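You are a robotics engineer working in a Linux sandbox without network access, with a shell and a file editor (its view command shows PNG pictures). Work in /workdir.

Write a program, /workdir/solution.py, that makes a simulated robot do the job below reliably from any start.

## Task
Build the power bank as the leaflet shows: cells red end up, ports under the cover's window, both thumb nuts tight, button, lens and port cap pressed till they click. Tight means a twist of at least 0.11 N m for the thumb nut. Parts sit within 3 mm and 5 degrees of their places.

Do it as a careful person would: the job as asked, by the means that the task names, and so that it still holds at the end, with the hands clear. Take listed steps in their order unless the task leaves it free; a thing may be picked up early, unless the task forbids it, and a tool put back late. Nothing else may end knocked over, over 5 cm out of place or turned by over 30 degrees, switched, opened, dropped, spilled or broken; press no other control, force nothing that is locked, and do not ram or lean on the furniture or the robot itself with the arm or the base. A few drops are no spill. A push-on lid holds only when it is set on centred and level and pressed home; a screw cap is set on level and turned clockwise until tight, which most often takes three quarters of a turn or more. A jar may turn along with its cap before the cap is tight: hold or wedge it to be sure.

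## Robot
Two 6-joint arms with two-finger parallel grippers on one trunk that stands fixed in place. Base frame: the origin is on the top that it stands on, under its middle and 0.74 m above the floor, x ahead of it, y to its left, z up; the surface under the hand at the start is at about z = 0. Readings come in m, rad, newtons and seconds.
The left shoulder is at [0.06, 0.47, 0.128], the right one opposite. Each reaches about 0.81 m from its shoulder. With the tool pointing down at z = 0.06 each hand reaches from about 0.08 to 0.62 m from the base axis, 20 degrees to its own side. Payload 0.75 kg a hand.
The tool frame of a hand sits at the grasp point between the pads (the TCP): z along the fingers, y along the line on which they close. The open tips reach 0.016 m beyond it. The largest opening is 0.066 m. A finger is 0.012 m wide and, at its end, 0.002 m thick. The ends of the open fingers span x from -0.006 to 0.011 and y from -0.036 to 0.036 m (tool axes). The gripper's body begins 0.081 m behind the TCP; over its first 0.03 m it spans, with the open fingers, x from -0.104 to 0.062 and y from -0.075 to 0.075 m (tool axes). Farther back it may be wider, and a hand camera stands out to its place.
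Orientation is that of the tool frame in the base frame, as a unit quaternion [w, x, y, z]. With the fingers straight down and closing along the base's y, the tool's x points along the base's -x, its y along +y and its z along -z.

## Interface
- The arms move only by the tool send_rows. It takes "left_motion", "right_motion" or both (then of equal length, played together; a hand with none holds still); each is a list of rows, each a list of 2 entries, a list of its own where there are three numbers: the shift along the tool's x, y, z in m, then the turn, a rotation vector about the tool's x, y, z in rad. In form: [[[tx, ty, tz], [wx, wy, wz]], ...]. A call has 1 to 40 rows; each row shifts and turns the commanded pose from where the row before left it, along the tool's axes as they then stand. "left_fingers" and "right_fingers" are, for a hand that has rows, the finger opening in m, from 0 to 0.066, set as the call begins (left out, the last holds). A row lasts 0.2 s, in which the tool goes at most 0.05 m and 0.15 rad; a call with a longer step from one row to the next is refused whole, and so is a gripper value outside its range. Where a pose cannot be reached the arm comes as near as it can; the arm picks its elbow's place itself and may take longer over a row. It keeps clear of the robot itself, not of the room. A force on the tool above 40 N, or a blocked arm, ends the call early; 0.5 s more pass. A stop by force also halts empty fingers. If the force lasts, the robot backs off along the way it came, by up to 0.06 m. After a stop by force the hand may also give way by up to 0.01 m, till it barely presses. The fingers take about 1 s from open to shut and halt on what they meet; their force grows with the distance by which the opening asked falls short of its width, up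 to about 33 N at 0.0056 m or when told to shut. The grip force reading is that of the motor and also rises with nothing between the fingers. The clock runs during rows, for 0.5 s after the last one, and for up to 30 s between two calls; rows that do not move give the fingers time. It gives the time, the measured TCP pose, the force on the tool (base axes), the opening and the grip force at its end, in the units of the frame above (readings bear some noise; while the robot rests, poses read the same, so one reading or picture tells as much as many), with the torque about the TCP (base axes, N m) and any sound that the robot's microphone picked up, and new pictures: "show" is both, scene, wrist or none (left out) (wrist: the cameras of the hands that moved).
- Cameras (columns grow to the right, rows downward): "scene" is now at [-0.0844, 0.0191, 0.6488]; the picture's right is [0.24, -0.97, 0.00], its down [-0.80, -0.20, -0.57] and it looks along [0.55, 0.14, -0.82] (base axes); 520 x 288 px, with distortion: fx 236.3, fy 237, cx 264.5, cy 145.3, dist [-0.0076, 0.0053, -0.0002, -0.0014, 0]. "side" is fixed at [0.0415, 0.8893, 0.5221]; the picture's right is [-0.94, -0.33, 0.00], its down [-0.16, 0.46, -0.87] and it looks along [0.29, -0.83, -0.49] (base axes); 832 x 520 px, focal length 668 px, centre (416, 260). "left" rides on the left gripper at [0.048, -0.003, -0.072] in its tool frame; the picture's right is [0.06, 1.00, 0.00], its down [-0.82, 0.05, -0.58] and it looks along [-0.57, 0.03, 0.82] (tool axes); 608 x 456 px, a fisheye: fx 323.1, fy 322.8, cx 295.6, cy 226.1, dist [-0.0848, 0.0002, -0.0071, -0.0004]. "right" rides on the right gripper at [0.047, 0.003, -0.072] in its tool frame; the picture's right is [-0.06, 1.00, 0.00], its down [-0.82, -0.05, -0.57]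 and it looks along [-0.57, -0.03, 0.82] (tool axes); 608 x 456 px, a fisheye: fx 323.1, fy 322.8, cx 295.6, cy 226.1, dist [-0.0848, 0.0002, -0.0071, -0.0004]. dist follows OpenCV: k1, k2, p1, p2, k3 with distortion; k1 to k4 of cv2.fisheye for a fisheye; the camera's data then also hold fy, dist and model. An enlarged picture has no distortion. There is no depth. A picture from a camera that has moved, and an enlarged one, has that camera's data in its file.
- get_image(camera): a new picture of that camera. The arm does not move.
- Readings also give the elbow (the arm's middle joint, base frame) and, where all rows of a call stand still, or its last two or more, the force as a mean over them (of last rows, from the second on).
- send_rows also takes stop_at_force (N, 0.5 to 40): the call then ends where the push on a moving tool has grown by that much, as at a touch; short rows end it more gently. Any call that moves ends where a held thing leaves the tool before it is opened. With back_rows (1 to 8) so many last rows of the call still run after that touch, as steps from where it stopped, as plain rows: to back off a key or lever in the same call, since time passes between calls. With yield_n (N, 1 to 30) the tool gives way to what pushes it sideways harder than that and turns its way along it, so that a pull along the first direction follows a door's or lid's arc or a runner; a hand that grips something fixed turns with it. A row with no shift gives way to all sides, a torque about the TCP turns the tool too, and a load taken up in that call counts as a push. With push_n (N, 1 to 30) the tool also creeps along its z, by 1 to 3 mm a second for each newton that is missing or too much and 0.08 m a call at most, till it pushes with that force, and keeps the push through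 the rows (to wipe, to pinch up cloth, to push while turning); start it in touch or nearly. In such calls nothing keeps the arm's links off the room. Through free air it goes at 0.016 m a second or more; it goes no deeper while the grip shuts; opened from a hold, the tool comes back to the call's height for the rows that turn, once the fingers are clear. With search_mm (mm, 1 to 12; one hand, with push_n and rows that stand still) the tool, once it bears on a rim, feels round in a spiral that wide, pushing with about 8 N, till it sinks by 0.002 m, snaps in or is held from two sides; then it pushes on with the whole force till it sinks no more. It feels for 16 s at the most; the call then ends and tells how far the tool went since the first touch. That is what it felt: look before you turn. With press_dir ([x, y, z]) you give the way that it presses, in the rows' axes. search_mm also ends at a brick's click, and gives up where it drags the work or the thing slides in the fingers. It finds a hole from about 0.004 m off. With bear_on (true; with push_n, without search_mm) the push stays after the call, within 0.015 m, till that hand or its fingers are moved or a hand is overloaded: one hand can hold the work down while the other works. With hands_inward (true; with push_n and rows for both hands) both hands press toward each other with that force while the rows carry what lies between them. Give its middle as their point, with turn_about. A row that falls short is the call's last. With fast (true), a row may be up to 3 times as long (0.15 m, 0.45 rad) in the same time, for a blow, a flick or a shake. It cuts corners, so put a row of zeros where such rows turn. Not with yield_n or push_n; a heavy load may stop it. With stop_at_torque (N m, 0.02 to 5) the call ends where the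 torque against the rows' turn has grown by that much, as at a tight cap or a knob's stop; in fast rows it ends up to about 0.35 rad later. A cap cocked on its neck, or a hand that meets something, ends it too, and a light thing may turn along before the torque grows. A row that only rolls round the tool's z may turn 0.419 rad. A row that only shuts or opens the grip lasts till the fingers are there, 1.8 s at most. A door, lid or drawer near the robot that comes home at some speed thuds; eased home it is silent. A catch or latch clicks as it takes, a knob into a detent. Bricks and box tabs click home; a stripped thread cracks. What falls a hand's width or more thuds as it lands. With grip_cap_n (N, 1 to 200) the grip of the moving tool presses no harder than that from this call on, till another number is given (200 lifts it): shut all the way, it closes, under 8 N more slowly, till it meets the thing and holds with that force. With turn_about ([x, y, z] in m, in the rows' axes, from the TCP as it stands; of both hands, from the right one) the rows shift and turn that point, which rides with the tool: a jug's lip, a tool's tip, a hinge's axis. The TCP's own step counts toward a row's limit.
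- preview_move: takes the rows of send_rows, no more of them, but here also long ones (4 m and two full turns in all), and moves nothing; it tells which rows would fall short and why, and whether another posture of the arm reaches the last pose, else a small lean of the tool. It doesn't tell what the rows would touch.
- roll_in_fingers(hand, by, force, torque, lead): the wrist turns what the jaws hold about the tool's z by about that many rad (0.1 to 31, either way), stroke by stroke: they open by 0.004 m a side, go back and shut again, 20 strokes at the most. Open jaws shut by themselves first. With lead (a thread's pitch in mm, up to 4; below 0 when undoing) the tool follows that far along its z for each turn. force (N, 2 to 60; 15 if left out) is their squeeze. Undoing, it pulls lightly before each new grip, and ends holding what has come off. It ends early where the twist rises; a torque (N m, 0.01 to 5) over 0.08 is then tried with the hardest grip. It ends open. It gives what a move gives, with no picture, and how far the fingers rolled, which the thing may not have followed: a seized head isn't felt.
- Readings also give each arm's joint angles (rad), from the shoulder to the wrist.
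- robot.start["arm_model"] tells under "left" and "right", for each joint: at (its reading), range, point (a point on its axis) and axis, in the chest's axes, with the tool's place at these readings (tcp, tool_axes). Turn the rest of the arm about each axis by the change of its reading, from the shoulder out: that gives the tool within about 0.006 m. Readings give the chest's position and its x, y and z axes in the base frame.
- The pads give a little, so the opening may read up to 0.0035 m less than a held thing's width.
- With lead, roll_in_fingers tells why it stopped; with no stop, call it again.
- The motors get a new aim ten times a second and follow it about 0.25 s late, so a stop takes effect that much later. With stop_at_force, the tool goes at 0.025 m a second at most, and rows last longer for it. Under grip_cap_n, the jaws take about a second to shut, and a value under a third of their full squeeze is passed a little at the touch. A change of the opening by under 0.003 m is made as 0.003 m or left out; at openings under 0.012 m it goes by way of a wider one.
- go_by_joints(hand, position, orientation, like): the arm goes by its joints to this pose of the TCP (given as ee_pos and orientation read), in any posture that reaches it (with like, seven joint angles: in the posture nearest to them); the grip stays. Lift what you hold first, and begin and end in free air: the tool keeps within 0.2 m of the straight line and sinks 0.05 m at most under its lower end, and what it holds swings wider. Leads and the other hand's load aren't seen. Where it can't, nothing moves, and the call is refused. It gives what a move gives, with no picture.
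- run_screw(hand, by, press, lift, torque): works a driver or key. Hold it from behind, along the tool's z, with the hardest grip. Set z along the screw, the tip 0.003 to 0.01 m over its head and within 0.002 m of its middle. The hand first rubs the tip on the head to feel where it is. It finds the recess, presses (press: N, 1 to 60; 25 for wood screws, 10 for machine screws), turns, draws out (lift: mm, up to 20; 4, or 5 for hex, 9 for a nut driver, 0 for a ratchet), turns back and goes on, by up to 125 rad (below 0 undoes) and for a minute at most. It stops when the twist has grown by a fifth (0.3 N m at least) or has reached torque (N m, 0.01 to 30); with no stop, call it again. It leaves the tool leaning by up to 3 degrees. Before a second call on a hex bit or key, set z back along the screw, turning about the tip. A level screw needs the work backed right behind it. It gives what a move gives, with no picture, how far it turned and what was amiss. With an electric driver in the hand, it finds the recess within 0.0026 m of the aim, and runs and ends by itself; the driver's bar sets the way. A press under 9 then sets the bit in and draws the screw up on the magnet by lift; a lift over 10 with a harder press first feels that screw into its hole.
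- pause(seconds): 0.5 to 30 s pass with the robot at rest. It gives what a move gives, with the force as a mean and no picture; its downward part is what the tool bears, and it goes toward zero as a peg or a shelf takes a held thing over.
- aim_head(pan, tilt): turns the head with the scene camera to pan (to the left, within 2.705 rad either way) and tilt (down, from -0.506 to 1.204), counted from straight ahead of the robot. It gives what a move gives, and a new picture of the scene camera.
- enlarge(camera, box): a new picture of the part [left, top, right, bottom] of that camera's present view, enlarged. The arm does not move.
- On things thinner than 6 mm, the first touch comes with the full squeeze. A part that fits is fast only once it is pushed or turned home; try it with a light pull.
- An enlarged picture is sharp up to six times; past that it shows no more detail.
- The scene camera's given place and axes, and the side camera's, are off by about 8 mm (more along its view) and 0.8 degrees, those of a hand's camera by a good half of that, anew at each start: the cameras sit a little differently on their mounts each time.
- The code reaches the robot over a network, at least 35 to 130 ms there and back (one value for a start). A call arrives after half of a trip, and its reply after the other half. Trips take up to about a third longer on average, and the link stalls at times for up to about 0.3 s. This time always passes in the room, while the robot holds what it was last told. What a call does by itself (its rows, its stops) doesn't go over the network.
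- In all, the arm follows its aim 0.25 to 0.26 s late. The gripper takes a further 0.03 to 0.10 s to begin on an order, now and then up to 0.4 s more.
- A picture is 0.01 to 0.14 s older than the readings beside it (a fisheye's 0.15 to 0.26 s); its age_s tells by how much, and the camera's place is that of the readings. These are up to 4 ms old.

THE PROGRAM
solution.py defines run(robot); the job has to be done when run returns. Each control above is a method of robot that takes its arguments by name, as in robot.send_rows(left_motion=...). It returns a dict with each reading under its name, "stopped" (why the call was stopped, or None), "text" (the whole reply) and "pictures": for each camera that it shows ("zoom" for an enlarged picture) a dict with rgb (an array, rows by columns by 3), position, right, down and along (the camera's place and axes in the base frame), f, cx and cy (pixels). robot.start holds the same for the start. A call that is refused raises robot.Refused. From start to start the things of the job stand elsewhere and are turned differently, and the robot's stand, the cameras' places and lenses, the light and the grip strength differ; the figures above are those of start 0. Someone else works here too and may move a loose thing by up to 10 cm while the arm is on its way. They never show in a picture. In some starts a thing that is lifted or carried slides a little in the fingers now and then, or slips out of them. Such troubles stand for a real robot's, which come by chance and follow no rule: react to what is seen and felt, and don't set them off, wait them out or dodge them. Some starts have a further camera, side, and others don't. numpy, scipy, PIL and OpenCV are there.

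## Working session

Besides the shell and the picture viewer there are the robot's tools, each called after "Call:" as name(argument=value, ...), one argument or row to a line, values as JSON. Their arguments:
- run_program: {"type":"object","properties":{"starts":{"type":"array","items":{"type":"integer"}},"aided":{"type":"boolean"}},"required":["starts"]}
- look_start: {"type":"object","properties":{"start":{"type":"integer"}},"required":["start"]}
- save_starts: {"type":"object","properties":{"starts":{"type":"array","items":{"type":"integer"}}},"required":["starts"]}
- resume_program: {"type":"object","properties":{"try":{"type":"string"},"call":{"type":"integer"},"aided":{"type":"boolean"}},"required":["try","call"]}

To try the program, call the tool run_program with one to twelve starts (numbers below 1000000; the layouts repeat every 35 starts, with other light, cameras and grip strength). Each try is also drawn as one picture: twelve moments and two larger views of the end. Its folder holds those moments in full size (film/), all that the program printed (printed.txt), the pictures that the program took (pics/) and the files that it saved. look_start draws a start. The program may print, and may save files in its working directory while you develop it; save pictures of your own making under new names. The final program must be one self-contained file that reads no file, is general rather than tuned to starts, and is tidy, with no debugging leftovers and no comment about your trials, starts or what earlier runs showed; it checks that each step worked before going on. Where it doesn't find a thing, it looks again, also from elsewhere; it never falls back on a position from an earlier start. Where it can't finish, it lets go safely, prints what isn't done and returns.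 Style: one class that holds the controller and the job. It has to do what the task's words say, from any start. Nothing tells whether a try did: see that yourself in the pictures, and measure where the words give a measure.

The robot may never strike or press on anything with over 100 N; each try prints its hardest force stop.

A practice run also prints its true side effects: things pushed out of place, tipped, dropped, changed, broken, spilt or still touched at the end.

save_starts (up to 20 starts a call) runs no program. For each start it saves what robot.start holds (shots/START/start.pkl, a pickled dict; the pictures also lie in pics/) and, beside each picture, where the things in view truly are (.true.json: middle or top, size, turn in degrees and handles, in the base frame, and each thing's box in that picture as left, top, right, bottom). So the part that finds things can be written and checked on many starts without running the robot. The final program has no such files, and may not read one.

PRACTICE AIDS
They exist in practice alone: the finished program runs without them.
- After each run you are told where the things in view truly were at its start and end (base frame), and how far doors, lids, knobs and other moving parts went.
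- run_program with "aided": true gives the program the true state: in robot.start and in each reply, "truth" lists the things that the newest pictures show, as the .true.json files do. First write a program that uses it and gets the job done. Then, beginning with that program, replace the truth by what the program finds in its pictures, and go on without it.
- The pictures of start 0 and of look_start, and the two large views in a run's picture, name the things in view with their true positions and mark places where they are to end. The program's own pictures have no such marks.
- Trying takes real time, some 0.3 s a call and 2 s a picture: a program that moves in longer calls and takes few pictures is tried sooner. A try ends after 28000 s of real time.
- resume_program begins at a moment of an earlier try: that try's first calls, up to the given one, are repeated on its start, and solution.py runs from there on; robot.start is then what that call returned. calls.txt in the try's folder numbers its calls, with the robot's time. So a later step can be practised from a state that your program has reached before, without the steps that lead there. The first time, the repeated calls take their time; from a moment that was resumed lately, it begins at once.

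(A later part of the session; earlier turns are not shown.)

```bash
cd /workdir; grep -n "PLAN\|level\|DROP\|mishap" runs/048_start10/log.txt | awk -F: '{print $2":"$3}' | awk '$1>=480 && $1<=730' | cut -c1-200; cat runs/048_start10/printed.txt | cut -c1-300
```

```text
499   level [np.float64(5.1)]:
499 PLAN fit button 5.1:
521   level [np.float64(-4.4)]:
521   level [np.float64(-0.4)]:
531 DROP port cap:
580   level [np.float64(-2.0)]:
580   level [np.float64(-2.0)]:
580 PLAN left cage shift 5.3 alpha 0 [424.54 262.84   8.  ] [410. 230.   8.] tilts 0 0:
599   level [np.float64(-2.0)]:
599   level [np.float64(-2.0)]:
599 PLAN left cage shift 5.6 alpha 0 [409.78 230.06   8.  ] [410. 230.   8.] tilts 0 0:
619   level [np.float64(-2.0)]:
619   level [np.float64(-2.0)]:
619 PLAN left cage shift 5.6 alpha 0 [410.83 229.55   8.  ] [410. 230.   8.] tilts 0 0:
637   level [np.float64(-2.0)]:
637   level [np.float64(-2.0)]:
637 PLAN left cage shift 5.6 alpha 0 [410.53 229.14   8.  ] [410. 230.   8.] tilts 0 0:
656   level [np.float64(-2.0)]:
656   level [np.float64(-2.0)]:
656 PLAN left cage shift 5.6 alpha 0 [410.95 231.28   8.  ] [410. 230.   8.] tilts 0 0:
676   level [np.float64(-2.0)]:
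676   level [np.float64(-2.0)]:
676 PLAN left cage shift 5.6 alpha 0 [410.36 229.29   8.  ] [410. 230.   8.] tilts 0 0:
696   level [np.float64(-2.0)]:
696   level [np.float64(-2.0)]:
696 PLAN left cage shift 5.6 alpha 0 [409.72 229.17   8.  ] [410. 230.   8.] tilts 0 0:
717   level [np.float64(4.9)]:
727 DROP lens:
plate from [251.  10.  22.] to [([276.0, 11.0, 18.0], 22)] [215 there is no room for the fingers] [298 there is no room for the fingers] gave up 298
board from [331.  10.  21.] to [([332.0, 4.0, 21.0], 0)] OK [-0.  1.  1. 13. 10. -4.] 375
button from [442. -92.  14.] to [([430.0, -72.0, 14.0], 180)] OK [ 0.  0.  1.  1. -7. -0.] 521
port cap from [343. 271.  16.] to [([351.0, 281.0, 16.0], 0)] gave up 717
lens from [383. 168.  14.] to [([377.0, 176.0, 14.0], 0)] OK [ 0. -0.  2.  2. -6. -0.] 799
cover from [418.  10.  23.] to [([414.0, 15.0, 22.0], 0)] OK [ 0.  1.  1. 11. -6. -5.] 877
thumb nut from [ 402. -131.   15.] to [([395.0, -150.0, 7.0], 180), ([224.0, -153.0, 9.0], 90)] OK [ 0. -0.  2. -3. -2. -0.] 999
fitted 0 cpu 202.2 clock 1464 calls 999
```

```bash
cd /workdir; cat src/f_hand.py
```

```text
    # ---- fine moves

    def line_up(self, arm, pose, point, above=0.0, length=0.0, tolerance=0.55 * MM):
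        """Stops the tool so that the shoulder alone, in lowering it by above, brings its point onto that of the pose.

        The heavy joints stick and slip, so the wrist takes out what they miss. Length is how far
        from the point a turn about the vertical matters. Tells whether the tool got near.
        """
        goal = self.joints(arm, pose)
        slope = slopes(lambda q: self.tool(arm, q) @ frame(point), goal)[1]
        slope *= np.array([1, 1, 1, 0.02, 0.02, length + 0.005])[:, None]
        lift = np.eye(6)[1] * above / slope[2, 1]
        self.follow(arm, [(arm.q + goal + lift) / 2] + [goal + lift] * 2)
        change = np.zeros(6)
        for attempt in range(8):
            self.nudge(arm, change, shake=True)
            off = arm.q - goal
            off[1] -= slope[2] @ off / slope[2, 1]
            miss = np.linalg.norm((slope @ off)[[0, 1, 5]])
            height = slope[2] @ (arm.q - goal) - above
            self.note("line", attempt, 1000 * (slope @ off)[[0, 1, 5]], round(1000 * height, 1))
            if miss < tolerance * (1 + 0.1 * attempt) and abs(height) < max(MM, min(0.4 * above, 4 * MM)):
                return True
            change, fine = np.zeros(6), [1, 3, 4, 5][:3 + (length > 0)]
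            change[fine] = np.linalg.lstsq(slope[:, fine], slope @ (goal + lift - arm.q), rcond=None)[0]
            tilt = np.linalg.norm(slope[3:5] @ (goal + lift - arm.q - change)) / 0.02
            change[1] *= abs(height) > max(0.7 * MM, min(0.3 * above, 3 * MM))
            if tilt > 0.018 + 0.004 * attempt:
                change = goal + lift - arm.q
        return miss < 2.5 * MM

    def nudge(self, arm, change, rows=2, shake=False):
        """Turns some joints a little and lets the others rest. One that creeps in free air shows that the aim is off."""
        heavy, wrist = np.array([0, 1, 1, 0, 0, 0], bool), SHAKE[0] > 0
        turned = (np.abs(change) > 0.0007) | wrist
        start, before = arm.q, self.lag(arm, arm.q)
        arm.way = np.where(turned, np.sign(change), arm.way * ~heavy) * ~wrist
        aim = self.lag(arm, start) + np.where(heavy, start, arm.aim - before)
        offsets = SHAKE if shake else np.zeros((rows + 1, 6))
        self.send(arm, [aim + change * turned * min((row + 1) / rows, 1) + offset for row, offset in enumerate(offsets)])
        self.note("   nudge", 1000 * change, 1000 * (arm.q - start))
        crept = (arm.q - start) * (heavy & ~turned & shake)
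        arm.aim = arm.aim + 1.5 * crept * (np.abs(crept) > 0.002)

    def lower(self, arm, depth):
        """Lowers the tool by the shoulder alone."""
        slope = slopes(lambda q: self.tool(arm, q), arm.q)[1]
        self.nudge(arm, -np.eye(6)[1] * depth / slope[2, 1], 2 + int(depth / (4 * MM)))

    def stir(self, arm, radius):
        """Circles the tool by the wrist, out to a radius and back, while the shoulder keeps its push."""
        angles = np.linspace(0, 4 * np.pi, 17)
        spiral = radius * np.minimum(1.5 * np.sin(angles / 4), 1)[:, None] * np.c_[np.cos(angles), np.sin(angles)]
        self.send(arm, arm.aim + spiral[1:] @ np.eye(6)[3:5])

    def lift(self, arm, height, pace=0.008):
        self.move(arm, self.within_reach(arm, shifted(self.tool(arm), z=height)), pace=pace, free=False)

    def fingers(self, arm, opening, **options):
        return self.send(arm, [arm.aim], opening, **options)

    # ---- taking and leaving

    def pick(self, plan):
        """Measures the part once more, takes it and lifts it."""
        arm, part, kind, width = plan.arm, plan.part, plan.part.kind, plan.grip.width
        arm.plan, part.sure = plan, False
        by_wall = kind is CASE and tilt_of(plan.start) > 45 * DEG
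        back = plan.start[:3, 2] if by_wall else UP
        self.travel(arm, shifted(plan.start @ plan.grip.pose, *0.03 * back), fingers=width + 2 * GAPE)
        wide, spread = self.look(arm), (0.004, 0.004, 0.0003, 0.004, 0.004, 0.08)
        rough = fit([wide], kind.edges, plan.start, spread, 3 * MM)
        view = self.close_look(arm, wide, carried(rough.pose, kind.skin))
        found = fit([view], kind.edges, rough.pose, spread, 1 * MM)
        self.note("measure", kind.name, 1000 * gap(plan.start, found.pose), round(rough.share, 2), round(found.share, 2))
        self.fits.append((self.robot.n, kind.name, found.pose, view.pose))
        if found.share < 0.45:
            raise Mishap("it is no longer where it was seen")
        plan.start = part.pose = found.pose
        pose = part.pose @ plan.grip.pose
        if not self.line_up(arm, shifted(pose, *0.022 * by_wall * back), PAD, 0.018 * (not by_wall), tolerance=1 * MM):
            arm.barred.append(pose)
            raise Mishap("the hand does not get over it")
        if by_wall:
            self.move(arm, pose, pace=0.005)
        else:
            self.lower(arm, self.tool(arm)[2, 3] - pose[2, 3])
        self.note("at grip", 1000 * step(pose, self.tool(arm)))
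        reply = self.fingers(arm, 0, grip_cap_n=CASE_SQUEEZE if kind is CASE and not by_wall else 200)
        self.note("shut", arm.width, reply[arm.name + "_grasp_force"], 1000 * step(pose, self.tool(arm)))
        if not width - 4 * MM < arm.width < width + 2 * MM:
            raise Mishap("the fingers did not close on it")
        off = carried(inverse(self.tool(arm)) @ pose, PAD) - PAD
        arm.held, arm.grip_width = shifted(inverse(plan.grip.pose), off[0], 0, off[2]), arm.width
        self.lift(arm, 0.025)

    def measure_held(self, arm, wide):
        """Measures how the part lies in the fingers, in which it may have slid or swung."""
        kind, tool = arm.plan.part.kind, self.tool(arm)
        pose, spread = tool @ arm.held, (0.001, 0.001, 0.001, 0.02, 0.02, 0.02)
        view = self.close_look(arm, wide, np.vstack([carried(shifted(pose, z=slide), kind.skin) for slide in (0, -0.008)]))
        start, best = pose, fit([wide, view], kind.edges, pose, spread, 1.5 * MM)
        swings = [tool @ frame(PAD, (0, way * angle * DEG, 0)) @ frame(-PAD) @ arm.held for angle in SWINGS for way in (1, -1)]
        for guess in [shifted(pose, *slide) for slide in SLIDES] + swings:
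            other = fit([wide, view], kind.edges, guess, spread, 2 * MM)
            if other.share > best.share + 0.06 and other.lead > best.lead:
                start, best = other.pose, other
        found = fit([view], kind.edges, start, spread, 1.5 * MM)
        self.note("held", kind.name, 1000 * gap(pose, found.pose), round(found.share, 2), "from plan", 1000 * step(inverse(arm.plan.grip.pose), inverse(tool) @ found.pose))
        self.fits.append((self.robot.n, kind.name, found.pose, view.pose))
        if found.share > 0.45:
            arm.held = inverse(tool) @ found.pose
        return found.share > 0.45

    def safe_height(self, arm):
        """The tool's height at which the held part passes over the rods."""
        lowest = carried(self.tool(arm) @ arm.held, arm.plan.part.kind.skin)[:, 2].min()
        return max(ROD_TOP + 0.025 + self.tool(arm)[2, 3] - lowest, 0.17 + 0.05 * (self.tool(arm)[2, 2] > -0.9))

    def set_down(self, arm, place):
        """Leaves the held part at a place on the table."""
        self.travel(arm, shifted(place @ inverse(arm.held), z=0.025), self.safe_height(arm))
        self.measure_held(arm, self.look(arm))
        pose = place @ inverse(arm.held)
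        if not self.line_up(arm, pose, arm.held[:3, 3], 0.016, tolerance=1.2 * MM):
            arm.barred.append(pose)
            raise Mishap("the hand does not get to a free place")
        self.lower(arm, self.tool(arm)[2, 3] - pose[2, 3] + 0.5 * MM)
        self.note("set", 1000 * gap(place, self.tool(arm) @ arm.held), arm.force)
        self.release(arm)

    def release(self, arm):
        part = arm.plan.part
        part.pose, arm.held = settled(part.kind, self.tool(arm) @ arm.held), None
        self.fingers(arm, arm.plan.grip.width + 2 * RELEASE)
        self.lift(arm, 0.03, 0.012)
        arm.plan = None

    # ---- fitting

    def measure_stack(self, view, guide):
        """Takes the stack's pose from a guide, if that shows well; the stack has some play."""
        def model(eye):
            edges = guide(eye)
            for stage in STAGES[:len(self.fitted)]:
                if stage.kind in SNAPPING:
                    beside = np.linalg.norm(edges[:, :2] - stage.seat[:2, 3], axis=1) > stage.kind.half[0]
                    edges = np.vstack([edges[beside], placed(stage.seat, stage.kind.edges(eye - stage.seat[:3, 3]))])
            return edges

        for part in self.fitted:
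            if part.kind is NUT:
                conceal([view], carried(part.pose, NUT.skin * 1.1))
        found = fit([view], model, self.base, (0.001, 0.001, 0.0001, 1e-4, 1e-4, 0.012), 2.5 * MM)
        self.note("stack", 1000 * step(frame(BASE), found.pose), round(found.share, 2), found.count)
        self.fits.append((self.robot.n, ([s.guide for s in STAGES] + [guide]).index(guide), found.pose, view.pose))
        return found.pose if found.share > 0.65 and found.count > 15 else self.base

    def measure_guide(self, arm, guide, wide):
        edges = placed(self.base, guide(carried(inverse(self.base), wide.pose[:3, 3])))
        view = self.close_look(arm, wide, edges[:, :3])
        conceal([view], carried(self.tool(arm) @ arm.held, arm.plan.part.kind.skin * 1.05))
        return self.measure_stack(view, guide)

    def off_seat(self, arm, seat):
        """How far the held part is to the side of a seat, and how far above it."""
        off = gap(seat, self.tool(arm) @ arm.held)
        return np.hypot(*off[:2]), off[2]

    def overlook(self, arm, stage, seat):
        """The tool's pose over a seat from which the camera sees the guide beside the held part."""
        pose = shifted(seat, z=stage.entry + max(0.02, stage.crowd + 0.012)) @ inverse(arm.held)
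        return shifted(pose, *(-pose[:2, 0] * stage.kind.half[0] * (stage.kind.round and stage.kind is not CELL)))

    def aim_at(self, arm, stage, seat, aside):
        """Measures the held part and its guide, lines them up, and gives the seat's measured pose."""
        kind, wide = stage.kind, self.look(arm)
        if not self.measure_held(arm, wide):
            raise Mishap("it has shifted in the fingers")
        if stage.guide:
            seat = self.measure_guide(arm, stage.guide, wide) @ inverse(self.base) @ seat
        mouth, point = shifted(seat, *aside, stage.entry) @ inverse(arm.held), arm.held[:3, 3]
        if stage.crowd:
            self.line_up(arm, shifted(mouth, z=stage.crowd), point, 0.006, tolerance=1 * MM)
        self.line_up(arm, mouth, point, 0.005, kind.half[1] * (not kind.round))
        return seat

    def insert(self, arm, stage, planned):
        """Lowers the held part onto its seat."""
        clicks = self.clicks
        self.travel(arm, self.overlook(arm, stage, planned), self.safe_height(arm))
        for aside in SEEK:
            seat = self.aim_at(arm, stage, planned, aside)
            mouth, end = shifted(seat, z=stage.entry), shifted(seat, z=stage.drop)
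            self.lower(arm, self.off_seat(arm, mouth)[1] + 0.007)
            self.note("in", 1000 * gap(mouth, self.tool(arm) @ arm.held), arm.force)
            for radius in STIRS * (stage.kind is not CELL):      # a cell would swing in the fingers
                if self.off_seat(arm, mouth)[1] > -3.5 * MM and self.clicks == clicks:
                    self.stir(arm, radius)
                    self.note("stir", 1000 * gap(mouth, self.tool(arm) @ arm.held), arm.force)
            side, height = self.off_seat(arm, mouth)
            if self.clicks > clicks and stage.kind in SNAPPING:
                return
            if side < 3 * MM and height < -stage.bite:
                if self.off_seat(arm, end)[1] > 2.5 * MM:
                    self.move(arm, end @ inverse(arm.held), pace=0.006, free=False)
                self.note("down", 1000 * gap(end, self.tool(arm) @ arm.held), arm.force, arm.width)
                side, height = self.off_seat(arm, end)
                if side < 4 * MM and height < 3 * MM:
                    return
            self.note("JAM")
            self.lift(arm, 0.01 + stage.crowd - self.off_seat(arm, mouth)[1])
            self.move(arm, self.overlook(arm, stage, planned))
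        raise Mishap("it does not go in")

    def roll(self, arm, angle, pace=0.14, **options):
        """Turns the last joint alone to an angle (a lower one is clockwise), and gives the twist that it then bears."""
        count = int(abs(angle - arm.aim[5]) / pace) + 1
        reply = self.send(arm, np.linspace(arm.aim, np.r_[arm.aim[:5], angle], count + 1)[1:], **options)
        self.note("roll %.2f" % arm.q[5], 1000 * self.tool(arm)[:3, 3], arm.force, reply[arm.name + "_ft_torque"], arm.width)
        return reply[arm.name + "_ft_torque"][2], reply["stopped"]

    def screw(self, arm, seat):
        """Runs a nut down stroke by stroke, nips it up in small steps, and tells whether its twist showed it tight."""
        pose, idle, tight = shifted(seat, z=1 * MM) @ SCREWING.pose, [0.04], False
        pose = self.tool(arm, np.r_[self.joints(arm, pose)[:5], STROKE[0]])
        self.travel(arm, shifted(pose, z=0.03), height=0.16, fingers=NUT.width + 2 * RELEASE)
        self.line_up(arm, pose, PAD * UP, 0.018)
        self.lower(arm, self.tool(arm)[2, 3] - pose[2, 3])
        for _ in range(12):
            if np.linalg.norm(gap(pose, self.tool(arm))[:3]) > 1.5 * MM:
                self.line_up(arm, pose, PAD * UP, tolerance=0.9 * MM)
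            self.nudge(arm, np.zeros(6))
            self.fingers(arm, 0, grip_cap_n=200)
            if abs(arm.width - NUT.width) > 3 * MM:
                break
            twist, stopped = self.roll(arm, STROKE[1], stop_at_torque=0.08)
            if stopped:
                twists = [self.roll(arm, arm.aim[5] - 0.06)[0] for _ in range(3)]
                while len(twists) < 8 and np.mean(twists[-3:]) < np.median(idle) + 1.5 * TIGHT:
                    twists.append(self.roll(arm, arm.aim[5] - 0.06)[0])
                tight = np.mean(twists[-3:]) > np.median(idle) + TIGHT
                break
            idle.append(twist)
            self.fingers(arm, NUT.width + 2 * RELEASE)
            self.roll(arm, STROKE[0], pace=0.4)
        self.fingers(arm, NUT.width + 2 * RELEASE)
        self.lift(arm, 0.03, 0.012)
        return tight

    def press(self, arm, kind, place, pushes):
        """Presses on a part with the shut fingers, ever harder till it clicks."""
        tip, clicks = np.array([PAD[0], 0, 0.0165]), self.clicks
        pose = place @ grip(0.0, kind.height, 0, pad=tip).pose
        self.travel(arm, shifted(pose, z=0.025), height=0.16, fingers=0, grip_cap_n=200)
        self.line_up(arm, pose, tip, 0.008)
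        self.lower(arm, self.tool(arm)[2, 3] - pose[2, 3] + 2 * MM)
        touching = arm.aim
        self.note("touch", 1000 * gap(pose, self.tool(arm)), arm.force)
        yielding = -slopes(lambda q: self.tool(arm, q) @ frame(-HAND * UP), arm.q)[1][2] / STIFFNESS
        for force in pushes:
            if self.clicks == clicks and not arm.adrift:
                self.send(arm, np.linspace(arm.aim, touching + force * yielding, 3)[1:])
                self.note("push", force, 1000 * gap(pose, self.tool(arm)), arm.force)
        if not arm.adrift:
            self.send(arm, np.linspace(arm.aim, touching, 4)[1:])
        self.lift(arm, 0.03, 0.012)

    def inspect(self, stage):
        """Looks at the stack from above and gives the pose of the part that was put on, if it shows there."""
        arm, kind = self.left, stage.kind
        for place, yaw, lean in OVERVIEWS:
            self.travel(arm, tool_pose(BASE + place, yaw * DEG, lean * DEG), height=0.16, fingers=OPEN)
            view = self.close_look(arm, self.look(arm), carried(self.base, skin(rectangle(0.03, 0.06), 0.04, 0.11, 0.05)))
            seat = self.base @ stage.seat
            found = max((fit([view], kind.edges, shifted(seat, z=height), (0.001, 0.001, 0.002, 0.02, 0.02, 0.02), 2.5 * MM)
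                         for height in (0, 0.005, 0.01)), key=lambda guess: guess.share)
            self.fits.append((self.robot.n, kind.name, found.pose, view.pose))
            covered = any(part.kind is COVER for part in self.fitted) or kind is COVER
            view.any_step = 0.0 if covered else 0.5
            self.base = self.measure_stack(view, cover_guide if covered else rod_edges)
            self.note("inspect", kind.name, 1000 * gap(self.base @ stage.seat, found.pose), round(found.share, 2))
            if found.share > 0.5:
                return found.pose
        return None

    def secure(self, part, stage, clicks):
        """Tightens or presses a part that is put on, where it needs that, and tells whether it is then in its place."""
        arm, kind, tight = self.left, part.kind, False
        for attempt in range(4):
            pose = self.inspect(stage)
            seat = self.base @ stage.seat
            part.pose = seat if pose is None else pose
            off, upright = gap(seat, part.pose), shifted(seat, *gap(seat, part.pose)[:3])
            if np.hypot(*off[:2]) > 2.5 * MM or tilt_of(part.pose) > 4.5 * DEG:
                return False
            if kind is NUT and not tight:
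                tight = attempt < 3 and self.screw(arm, shifted(seat, *off[:2]))
            elif kind in SNAPPING and self.clicks == clicks:
                if attempt < 3:
                    self.press(arm, kind, upright, PUSHES[attempt])
            else:
                return off[2] < 3 * MM
        raise Unfinished(f"the {kind.name} does not " + ("get tight" if kind is NUT else "click"))

    # ---- the job

    def carry_out(self, plan):
        """Makes one planned move and tells whether it fitted the part."""
        arm, part, stage = plan.arm, plan.part, plan.stage
        self.note("PLAN", arm.name, part.kind.name, "fit" if stage else "shift", round(plan.rating * 1000, 1), "alpha %.0f" % (180 - tilt_of(plan.grip.pose) / DEG), 1000 * plan.start[:3, 3], 1000 * plan.end[:3, 3], "tilts %.0f %.0f" % (180 - tilt_of(plan.start @ plan.grip.pose) / DEG, 180 - tilt_of(plan.end @ plan.grip.pose) / DEG))
        upright = tilt_of(part.pose) < 20 * DEG
        self.pick(plan)
        if stage is None:
            self.set_down(arm, plan.end)
            if not upright:
                self.parts = [other for other in self.parts if other is not part]
                self.parts += filter(None, [self.examine(part.kind, part.pose)])
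            return False
        clicks = self.clicks
        self.insert(arm, stage, shifted(plan.end, z=-stage.drop))
        self.release(arm)
        if not self.secure(part, stage, clicks):
            self.note("JAM: not in place")
            return False
        self.parts = [other for other in self.parts if other is not part]
        self.fitted.append(part)
        return True

    def let_go(self):
        """Puts back what a hand still holds, and lifts the hand clear."""
        for arm in self.arms:
            try:
                if arm.held is not None:
                    self.set_down(arm, self.refuge(arm))
            except Mishap:
                pass
            if arm.plan:
                self.fingers(arm, arm.plan.grip.width + 2 * GAPE)
                self.lift(arm, 0.03)
                arm.plan = None

    def complete(self, stage):
        mishaps = []
        for _ in range(12):
            try:
                if not any(part.kind is stage.kind for part in self.parts):
                    raise Mishap("it is not to be seen")
                if self.carry_out(self.plan(stage)):
                    return
            except Mishap as mishap:
                self.note("MISHAP", mishap)
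                mishaps.append(mishap)
                self.let_go()
                if len(mishaps) == 5:
                    break
                self.survey(SWEEPS[:len(mishaps)])
        raise Unfinished(f"{stage.kind.name}: {mishaps[-1] if mishaps else 'the hand cannot take it'}")

    def prepare(self):
        for pan, tilt in ((0.25, 0.96), (0.5, 0.9), (0.0, 0.9)):
            self.read(self.robot.aim_head(pan=pan, tilt=tilt))
            if self.find_mat():
                break
            for arm in self.arms:
                self.park(arm)
        else:
            raise Unfinished("the kit's mat is not to be seen")
        for arm in self.arms[::-1]:
            self.calibrate(arm)
        self.survey(SWEEPS[:1])
        if any(self.missing(stage.kind) for stage in STAGES):
            self.survey(SWEEPS)

    def build(self):
        try:
            self.prepare()
            for stage in STAGES:
                self.complete(stage)
            print("The power bank is built.")
        except (Unfinished, Mishap, self.robot.Refused) as trouble:
            print(f"Stopped: {trouble}. Not fitted:", ", ".join(stage.kind.name for stage in STAGES[len(self.fitted):]))
            self.let_go()
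        for arm in self.arms:
            self.park(arm)


def run(robot):
    PowerBankBuilder(robot).build()
```

```bash
cd /workdir; cat src/b_kit.py
```

```text
# ---------------------------------------------------------------- the kit
# A part's frame lies in the middle of its underside, with z up and y along its length.

MAT_LOW, MAT_HIGH, MAT_TOP = np.array([0.208, -0.140]), np.array([0.478, 0.480]), 0.008
BASE = np.array([0.308, 0.170, 0.016])            # the middle of the base plate's top
RODS = ((0, 0.052), (0, -0.052))                  # from the middle of any part of the stack
ROD_TOP = 0.1235
HOLES = [(x * 0.0106, y * 0.0106) for x in (1, -1) for y in (-3, -1, 1, 3)]
WINDOW, BUTTON_POST, LENS_POST = (0, 0.018), (0, -0.012), (0, -0.030)
RESTS = {"plate": (0.251, 0.010, 0.020), "board": (0.331, 0.010, 0.020), "cover": (0.418, 0.010, 0.020)}
SOCKETS = [(x, y) for x in (0.248, 0.300) for y in (0.29, 0.34, 0.39, 0.44)]
PINS = [(x, -0.092) for x in (0.243, 0.288, 0.333, 0.378)]
LEANS = (0, 8, -8, 16, -16, 24, -24)              # of the hand on a part, in degrees


def bore(radius, height, eye, end):
    """The mouth of a bore in a part's top (end 1) or underside (end -1), if the eye sees it well."""
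    steep = end * (eye[2] - height) > 0.35 * np.hypot(*eye[:2])
    return rim(circle(radius, 16), height, -BRIGHT)[:16 * steep]


def cage_edges(eye):
    return np.vstack([block(23 * MM, 44 * MM, 0, 40 * MM, REDDER, eye)]
                     + [rim(circle(9.4 * MM, 14, hole), 40 * MM, -BRIGHT) for hole in HOLES])


def cell_edges(eye):
    edges = [cylinder(9 * MM, 0, 64.2 * MM, GREEN, eye, 1 * MM)]
    if eye[2] > 70 * MM:
        edges += [rim(circle(7 * MM), 64.2 * MM, RED), silhouette(circle(3.6 * MM, 16), 64.2 * MM, 65 * MM, -RED, eye)]
    return np.vstack(edges)


def plate_edges(eye):
    return np.vstack([silhouette(rectangle(22 * MM, 57 * MM), 0, 4 * MM, WARM, eye)]
                     + [rim(rectangle(4.1 * MM, 38.15 * MM, centre=(x, 0)), 4 * MM, -WARM) for x in (-0.0106, 0.0106)]
                     + [rim(circle(2.45 * MM, 10, rod), 4 * MM, -REDDER) for rod in RODS])


def spacer_edges(eye):
    ends = [bore(2.23 * MM, (5.8 + 4.8 * end) * MM, eye, end) for end in (1, -1)]
    return np.vstack([cylinder(6 * MM, 0, 11.6 * MM, REDDER, eye, 0.3 * MM), *ends])


def board_edges(eye):
    chips = (((14.1, -7.2), (5.4, 5.4), 5.6), ((0.2, -12.3), (3.9, 3.9), 7.2), ((-13.7, -23.3), (4.05, 5.05), 2.6))
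    return np.vstack([silhouette(rectangle(*np.multiply(half, MM), 1.3 * MM, np.multiply(centre, MM)),
                                 1.6 * MM, top * MM, BLACK, eye) for centre, half, top in chips]
                     + [rim(rectangle(7.1 * MM, 2.7 * MM, 1.3 * MM, (0, y)), 11.5 * MM, REDDER) for y in (0.0261, 0.0101)]
                     + [rim(circle(2.45 * MM, 12, rod), 1.6 * MM, -BRIGHT) for rod in RODS])


def case_edges(eye):
    mouths = [rim(rectangle(27 * MM, 59 * MM, corner=3 * MM), end, -REDDER) for end in (0, 92 * MM) if (eye[2] - end) * (end - MM) > 0]
    return np.vstack([block(29 * MM, 61 * MM, 0, 92 * MM, WARM, eye, 3 * MM), *mouths])


def cover_edges(eye):
    return np.vstack([silhouette(rectangle(29 * MM, 61 * MM, corner=2 * MM), 0, 5 * MM, BLACK, eye, 1.2 * MM),
                      cylinder(3.05 * MM, 5.2 * MM, 10.5 * MM, BRIGHT, eye, 0.2 * MM, BUTTON_POST),
                      cylinder(4.5 * MM, 5.2 * MM, 10.5 * MM, BRIGHT, eye, 0.2 * MM, LENS_POST)])


def nut_edges(eye):
    return np.vstack([clear_of(cylinder(8.9 * MM, 3 * MM, 13 * MM, WARM, eye, 0.3 * MM), eye, 5.5 * MM, 0, 3 * MM),
                      clear_of(cylinder(5.5 * MM, 0, 3 * MM, WARM, eye, 0.2 * MM), eye, 9 * MM, 3 * MM, 13 * MM),
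                      bore(2.28 * MM, 13 * MM, eye, 1), bore(2.28 * MM, 0, eye, -1)])


def cap_edges(eye):
    rib, grey = rectangle(5.9 * MM, 11.7 * MM, 2 * MM, corner=2 * MM), np.array([1.0, 0.0, -0.4])
    flange = silhouette(rectangle(11.5 * MM, 17.9 * MM, 1.5 * MM), 4.1 * MM, 6.2 * MM, grey, eye, 0.6 * MM)
    foot = rim(rib, 6.2 * MM, -BRIGHT)
    return np.vstack([past(flange, eye, 6.4 * MM, 12.2 * MM, 15.8 * MM),
                      past(silhouette(rib, 6 * MM, 15.8 * MM, grey, eye, 1 * MM), eye, 12 * MM, 18.4 * MM, 6.2 * MM),
                      foot[((foot[:, :3] - eye) * foot[:, 6:9]).sum(1) > 0.3 * eye[2]]])


def button_edges(eye):
    return np.vstack([cylinder(6.5 * MM, 0, 12 * MM, RED, eye, 1 * MM), bore(3.2 * MM, 0.7 * MM, eye, -1)])


def lens_edges(eye):
    return np.vstack([cylinder(8 * MM, 0, 12 * MM, WARM, eye, 1 * MM), bore(4.7 * MM, 0.7 * MM, eye, -1)])


def rod_edges(eye, rods=RODS):
    """The threaded ends of the rods, with their round tips, in the base's frame."""
    edges, angles = [], np.linspace(0.05, 0.95, 12)[:, None] * np.pi
    for rod in rods:
        middle = np.array([*rod, ROD_TOP - BASE[2] - 2 * MM])
        sight = (middle - eye) / np.linalg.norm(middle - eye)
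        across = np.cross(sight, UP) / np.hypot(*sight[:2])
        outward = np.cos(angles) * across + np.sin(angles) * np.cross(across, sight)
        edges += [edge_rows(middle + 2 * MM * outward, np.cross(sight, outward), -outward, BRIGHT),
                  flanks(2 * MM, middle[2] - 9 * MM, middle[2], BRIGHT, eye, 6, rod)]
    return np.vstack(edges)


def mat_edges(eye):
    """What lies fixed on the mat before the work begins: its border, the base's contacts and rods, the plate."""
    middle, half = (MAT_LOW + MAT_HIGH) / 2, (MAT_HIGH - MAT_LOW) / 2
    border = silhouette(rectangle(*half, 8 * MM, middle, 15 * MM), 0, MAT_TOP, -GREEN, eye, 2 * MM)
    border[border[:, 6] > 0.5, 9:] = (-0.4, -0.5, 0.9)
    dots = np.vstack([rim(circle(5.1 * MM, 12, hole), 0, BRIGHT) for hole in HOLES])
    base = [dots[np.abs(dots[:, 7]) < 0.8]] + [flanks(2 * MM, 0.03, 0.1, WARM, eye - BASE, 16, rod) for rod in RODS]
    return np.vstack([border, placed(frame(BASE), np.vstack(base)),
                      placed(frame(RESTS["plate"]), plate_edges(eye - RESTS["plate"]))])


def skin(outline, bottom, top, spacing=4 * MM):
    """Points on the sides of an upright prism."""
    return np.vstack([outline[0] + height * UP for height in np.linspace(bottom, top, int((top - bottom) / spacing) + 2)])


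def grip(width, height, angle, along=0.0, pad=PAD, yaw=-90, across=0.0):
    """The hand's pose on a part, closing along the part's x and leaning from its z by an angle, and what speaks against it."""
    return SimpleNamespace(pose=tool_pose((across, along, height), yaw * DEG, angle * DEG) @ frame(-np.array(pad)), width=width,
                           cost=0.03 * abs(along) + 0.2 * (pad[2] - PAD[2]) + 0.3 * abs(pad[0] - PAD[0]))


def kind(name, edges, size, height, width=None, turns=None, hue=None, slack=0, leans=LEANS):
    """A kind of part. Size is a diameter and a height, or three lengths, in mm. The fingers take it at height and
    span width there. Turns is how many times round it looks the same, hue its shares of red, green and blue,
    and slack how far from its middle it may be held."""
    size, round_part = np.array(size) * MM, len(size) == 2
    outline = circle(size[0] / 2, 20) if round_part else rectangle(*size[:2] / 2, corner=0)
    flips = [frame((0, 0, size[-1]), (0, np.pi, 0))] * (edges in (spacer_edges, case_edges))
    turns, width = turns or (24 if round_part else 2), width * MM if width else size[0]
    return SimpleNamespace(
        name=name, edges=edges, round=round_part, height=size[-1], half=size[[0, -2]] / 2, hue=hue,
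        width=width, turns=turns, skin=skin(outline, 0, size[-1]),
        alike=[flip @ frame(turn=(0, 0, 2 * np.pi * turn / turns)) for flip in [np.eye(4)] + flips for turn in range(turns)],
        grips=[grip(width, (height + (height > 5) * abs(lean) / 16) * MM, lean, along * MM, yaw=yaw)
               for along in sorted({0, slack, -slack}) for lean in leans for yaw in (-90, 90)[:1 + (turns == 1)]]
        + [grip(width, height * MM, 0, pad=PAD + (aside, 0, 0)) for aside in (-2.5 * MM, 2.5 * MM) if round_part])


CAGE = kind("cage", cage_edges, (46, 88, 40), 32, slack=21)
CELL = kind("cell", cell_edges, (18, 65), 59, leans=(0, 8, 16, 24))      # the camera has to see its side
PLATE = kind("plate", plate_edges, (44, 114, 4), 2)
SPACER = kind("spacer", spacer_edges, (12, 11.6), 7.5, hue=(33, 33, 33))
BOARD = kind("board", board_edges, (44, 114, 1.6), 0.8, turns=1)
CASE = kind("case", case_edges, (58, 122, 92), 82, slack=25)
COVER = kind("cover", cover_edges, (58, 122, 5), 2.5, turns=1)
NUT = kind("thumb nut", nut_edges, (18, 13), 9, hue=(46, 38, 15))
CAP = kind("port cap", cap_edges, (23, 36, 16), 13, width=12, hue=(29, 32, 38))
BUTTON = kind("button", button_edges, (13, 12), 7.5, hue=(60, 20, 20))
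LENS = kind("lens", lens_edges, (16, 12), 7.5, hue=(42, 39, 18))
NUT.skin = np.vstack([skin(circle(5.5 * MM, 20), 0, 0)[:20], skin(circle(9 * MM, 20), 3 * MM, NUT.height)])
CAP.grips += [grip(24 * MM, (13 + abs(lean) / 16) * MM, lean, yaw=0) for lean in LEANS]      # along its rib, to get it out of a tight place
for flat in (PLATE, BOARD, COVER):                                        # by the very tips, if it lies off its rests
    flat.grips += [grip(flat.width, 0.4 * flat.height, 0, pad=(PAD[0], 0, 0.0162 - 0.4 * flat.height), yaw=yaw) for yaw in (-90, 90)]
WALL_GRIPS = [grip(2 * MM, 83 * MM, way * angle, wall * MM, yaw=0, across=way * 12 * MM)      # in the mouth of a fallen case
              for angle in (30, 38) for way in (1, -1) for wall in (60, -60)]
SCREWING = grip(NUT.width, 10.5 * MM, 0, pad=PAD * UP)                    # the nut on the axis of the wrist


def resting(kind, yaw, tilt=0, lift=0.0):
    """A part's pose with its middle over the origin and its lowest point at the lift. Angles are in degrees."""
    pose = frame(turn=(0, 0, yaw * DEG)) @ frame(turn=(tilt * DEG, 0, 0)) @ frame(-kind.height / 2 * UP)
    return shifted(pose, z=lift - carried(pose, kind.skin)[:, 2].min())


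def standing(kind, lifts=(0.0,)):
    return [resting(kind, yaw, 0, lift) for lift in lifts for yaw in range(0, 360 // kind.turns, 15 if kind.round else 4)]


def toppled(kind, tilt=90, spacing=30):
    return [resting(kind, yaw, tilt) for yaw in range(0, 360, spacing)]


def on_its_side(kind):
    """The poses of a box that has fallen on its broad side."""
    return [frame(kind.half[0] * UP, (0, 0, yaw * DEG)) @ frame(turn=(0, np.pi / 2, 0)) @ frame(-kind.height / 2 * UP) for yaw in range(0, 180, 9)]


def middle_of(kind, pose):
    return carried(pose, kind.height / 2 * UP)


def turning_grips(kind, angles, anywhere=False):
    """Grips across a round part that does not stand, some with the very ends of the fingers. It is taken at its
    waist to stand it up (a cell near its red end), and anywhere to shift it."""
    waists, reaches = (8 * MM if kind is NUT else kind.height / 2) + np.array((0, 3, -3)[:1 + 2 * anywhere]) * MM, (0.011, 0.014, 0.0165)
    if kind is CELL:
        waists, reaches = (0.033, 0.02, 0.046, 0.006, 0.059) if anywhere else [0.046], (0.011, 0.0135)
    grips = [grip(kind.width, waist, way * angle, pad=(PAD[0], 0, reach))
             for waist in waists for angle in angles for way in (1, -1) for reach in reaches]
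    for each in grips:
        each.cost += 0.03 * abs(carried(each.pose, PAD)[2] - waists[0])
    return grips


# What is sought, from large to small: a kind, the ways it may rest, its hue, and whether it takes a close look.
SOUGHT = ([(CASE, standing(CASE), None, False), (CASE, on_its_side(CASE), None, True), (CAGE, standing(CAGE), None, False)]
          + [(kind, standing(kind, (0.012, 0.0)), None, False) for kind in (COVER, PLATE, BOARD)]
          + [(CELL, standing(CELL), None, False), (CELL, toppled(CELL, 90, 6)[:30], (23, 47, 29), True),
             (CAP, standing(CAP)[::2], CAP.hue, True)]
          + [(kind, standing(kind) + toppled(kind), kind.hue, True) for kind in (BUTTON, LENS, NUT, SPACER)])

# What stands on the mat for good: the rods, the base in its nest, the sockets, rests and pins, and the mat's edge.
# Beside it: the phones and their cables.
FIXTURES = np.vstack(
    [skin(circle(2 * MM, 6, BASE[:2] + rod), BASE[2], ROD_TOP) for rod in RODS]
    + [skin(rectangle(0.04, 0.072, centre=BASE[:2]), MAT_TOP, 0.02)]
    + [skin(circle(0.012, 20, socket), MAT_TOP, 0.024, 0.01) for socket in SOCKETS]
    + [skin(rectangle(0.013, 0.003, centre=(x, y + end)), MAT_TOP, z) for x, y, z in RESTS.values() for end in (-0.034, 0.034)]
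    + [skin(circle(2 * MM, 6, pin), MAT_TOP, 0.017) for pin in PINS]
    + [rectangle(*(MAT_HIGH - MAT_LOW) / 2 - inset, 2 * MM, (MAT_HIGH + MAT_LOW) / 2)[0] + (MAT_TOP - drop) * UP
       for inset, drop in ((0, 2 * MM), (2 * MM, 0))]
    + [skin(rectangle(0.09, 0.04, 0.006, (0.52, -0.206)), 0.004, 0.026, 0.008),
       skin(rectangle(0.095, 0.04, 0.005, (0.295, -0.213)), 0.003, 0.005)])
LETTERING = skin(rectangle(0.006, 0.08, centre=(0.22, 0.17)), MAT_TOP, MAT_TOP)
ARM_FOOT = np.vstack([skin(circle(0.1, 90), 0.004, 0.02, 0.01), skin(circle(0.06, 50), 0.02, 0.15, 0.01)])


def floor_under(points):
    return MAT_TOP * np.all((points[..., :2] > MAT_LOW) & (points[..., :2] < MAT_HIGH), axis=-1)


def before_leaflet(points):
    """How far points are in front of the leaflet, which leans back behind the mat, or to its right."""
    return np.maximum(0.88 * (0.495 - points[:, 0]) + 0.47 * points[:, 2], -0.1 - points[:, 1])


def settled(kind, pose):
    """The pose, put level and down on the floor where it is nearly so."""
    tilt, level = tilt_of(pose) / DEG, 90 * round(tilt_of(pose) / DEG / 90)
    if tilt > 2.5 and not kind.round:
        return pose
    if abs(tilt - level) < 7:
        tilt = level
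    rest = resting(kind, (np.arctan2(pose[0, 2], -pose[1, 2]) if kind.round else yaw_of(pose)) / DEG, tilt)
    place = np.subtract(*(carried(each, 0.8 * kind.height * UP) for each in (pose, rest)))
    place[2] = next((floor for floor in (0, MAT_TOP) if abs(place[2] - floor) < 2.5 * MM), place[2])
    return shifted(rest, *place)


def stage(kind, place, height, entry, guide=None, drop=0, crowd=0):
    """A step of the leaflet. Heights are in mm over the base plate: that of the part's underside at the end, and
    where it first meets its guide. Guide gives the edges, in the base's frame, that show past the held part.
    A part with a drop is let go that much above its seat, where the fingers have no room. Crowd is how far
    its neighbours rise above the entry, and bite how far it has to sink to count as in."""
    return SimpleNamespace(kind=kind, seat=frame((*place, height * MM)), entry=(entry - height) * MM, guide=guide,
                           drop=drop * MM, crowd=crowd * MM, bite=(4.5 if kind is CELL else 0.4 * min(entry - height, 8)) * MM)


def hole_guide(hole):
    return lambda eye: rim(circle(9.4 * MM, 40, hole), 40 * MM, -BRIGHT)


def rod_guide(rod):
    return lambda eye: rod_edges(eye, [rod])


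def cover_guide(eye):
    return placed(frame(92 * MM * UP), cover_edges(eye - 92 * MM * UP))


STAGES = ([stage(CAGE, (0, 0), 0, 5)]
          + [stage(CELL, hole, 0, 40, hole_guide(hole), drop=12, crowd=25) for hole in HOLES]
          + [stage(PLATE, (0, 0), 65, 107.5)]
          + [stage(SPACER, rod, 69, 107.5, rod_guide(rod)) for rod in RODS]
          + [stage(BOARD, (0, 0), 80.6, 107.5), stage(CASE, (0, 0), 0, 82.5), stage(COVER, (0, 0), 92, 107.5, drop=7.5)]
          + [stage(NUT, rod, 97, 107.5, rod_guide(rod), drop=5) for rod in RODS]
          + [stage(BUTTON, BUTTON_POST, 97, 103, cover_guide), stage(LENS, LENS_POST, 97, 103, cover_guide, crowd=7),
             stage(CAP, WINDOW, 93, 97, cover_guide, crowd=13)])
SNAPPING = (BUTTON, LENS, CAP)


# ---------------------------------------------------------------- telling the parts


def same_place(part, kind, pose, tolerance):
    return np.linalg.norm((middle_of(part.kind, part.pose) - middle_of(kind, pose))[:2]) < tolerance


def loose_part(kind, found):
    """The part that a fit shows, if the fit is good."""
    return SimpleNamespace(kind=kind, pose=settled(kind, found.pose), sure=True) if found.share > 0.52 else None


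def likeness(views, kind, pose, hue):
    """How well the colour of a part's upper side agrees with a hue, from 0 to 1."""
    points = carried(pose, kind.skin)
    points = points[points[:, 2] > points[:, 2].max() - 2 * MM]
    colour = np.median(mosaic(views, 0.35 * points.mean(0) + 0.65 * points[None])[0][0], axis=0)
    return np.exp(-np.sum((100 * colour / (colour.sum() + 1) - hue) ** 2) / 150)


def candidates(views, kind, rests, hue, floor, count):
    """The likeliest poses for so many parts of a kind, with a few to spare."""
    if not count:
        return []
    rated = [(score * (likeness(views, kind, pose, hue) if hue else 1), pose)
             for score, pose in matches(views, kind.edges, rests, floor, 30 if hue else count + 2)]
    return [pose for score, pose in sorted(rated, key=lambda entry: -entry[0])[:count + 3] if score > (0.35 if hue else 0.25)]


def refit(views, kind, pose):
    """Rates a pose by each view on its own, since the views disagree by what the arm's calibration misses."""
    fits = [fit([view], kind.edges, pose, (0.001, 0.001, 0.0002, 0.01, 0.01, 0.04), 1.5 * MM) for view in views]
    return SimpleNamespace(pose=pose, share=np.mean([each.share for each in fits]), lead=sum(each.lead for each in fits))


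def identify(views, kind, pose, note):
    """Tries the ways in which a part, or one of a like colour, may rest at about this pose, and gives the best."""
    guesses, middle, doubt = [], middle_of(kind, pose), 0.04 if kind is CASE else 0.006
    floors = {float(floor_under(middle + 0.008 * side)) for side in np.r_[np.eye(3), -np.eye(3)]}
    for each in (NUT, LENS) if kind is NUT or kind is LENS else (kind,):
        if each is CELL:
            rests = [resting(each, np.arctan2(pose[0, 2], -pose[1, 2]) / DEG + turn, 90) for turn in (0, 180)] + standing(each)
        elif each.round:
            rests = standing(each) + toppled(each) + [resting(each, 0, 180)] * (each is not SPACER) + toppled(each, 43, 45) * (each is NUT)
        else:
            rests = [resting(each, yaw_of(pose) / DEG + turn) for turn in (-8, 0, 8)] + on_its_side(each) * (each is CASE)
        for rest in rests:
            for floor in floors:
                for start in scan(views[0], each.edges, [shifted(rest, *middle[:2], floor)], doubt, 1):
                    guesses.append((each, fit(views, each.edges, start, (0.003, 0.003, 0.0015, 0.06, 0.06, 0.2), doubt / 4)))
    guesses = [(each, refit(views, each, settled(each, found.pose))) for each, found in sorted(guesses, key=lambda guess: -guess[1].lead)[:10]]
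    guesses.sort(key=lambda guess: -guess[1].lead)
    note("identify", kind.name, middle * 1000, ["%s t%.0f y%.0f z%.0f %.2f %d" % (k.name[:4], tilt_of(f.pose) / DEG, np.arctan2(f.pose[0, 2], -f.pose[1, 2]) / DEG, 1000 * middle_of(k, f.pose)[2], f.share, f.lead) for k, f in guesses[:5]])
    return loose_part(*guesses[0]) if guesses else None
```

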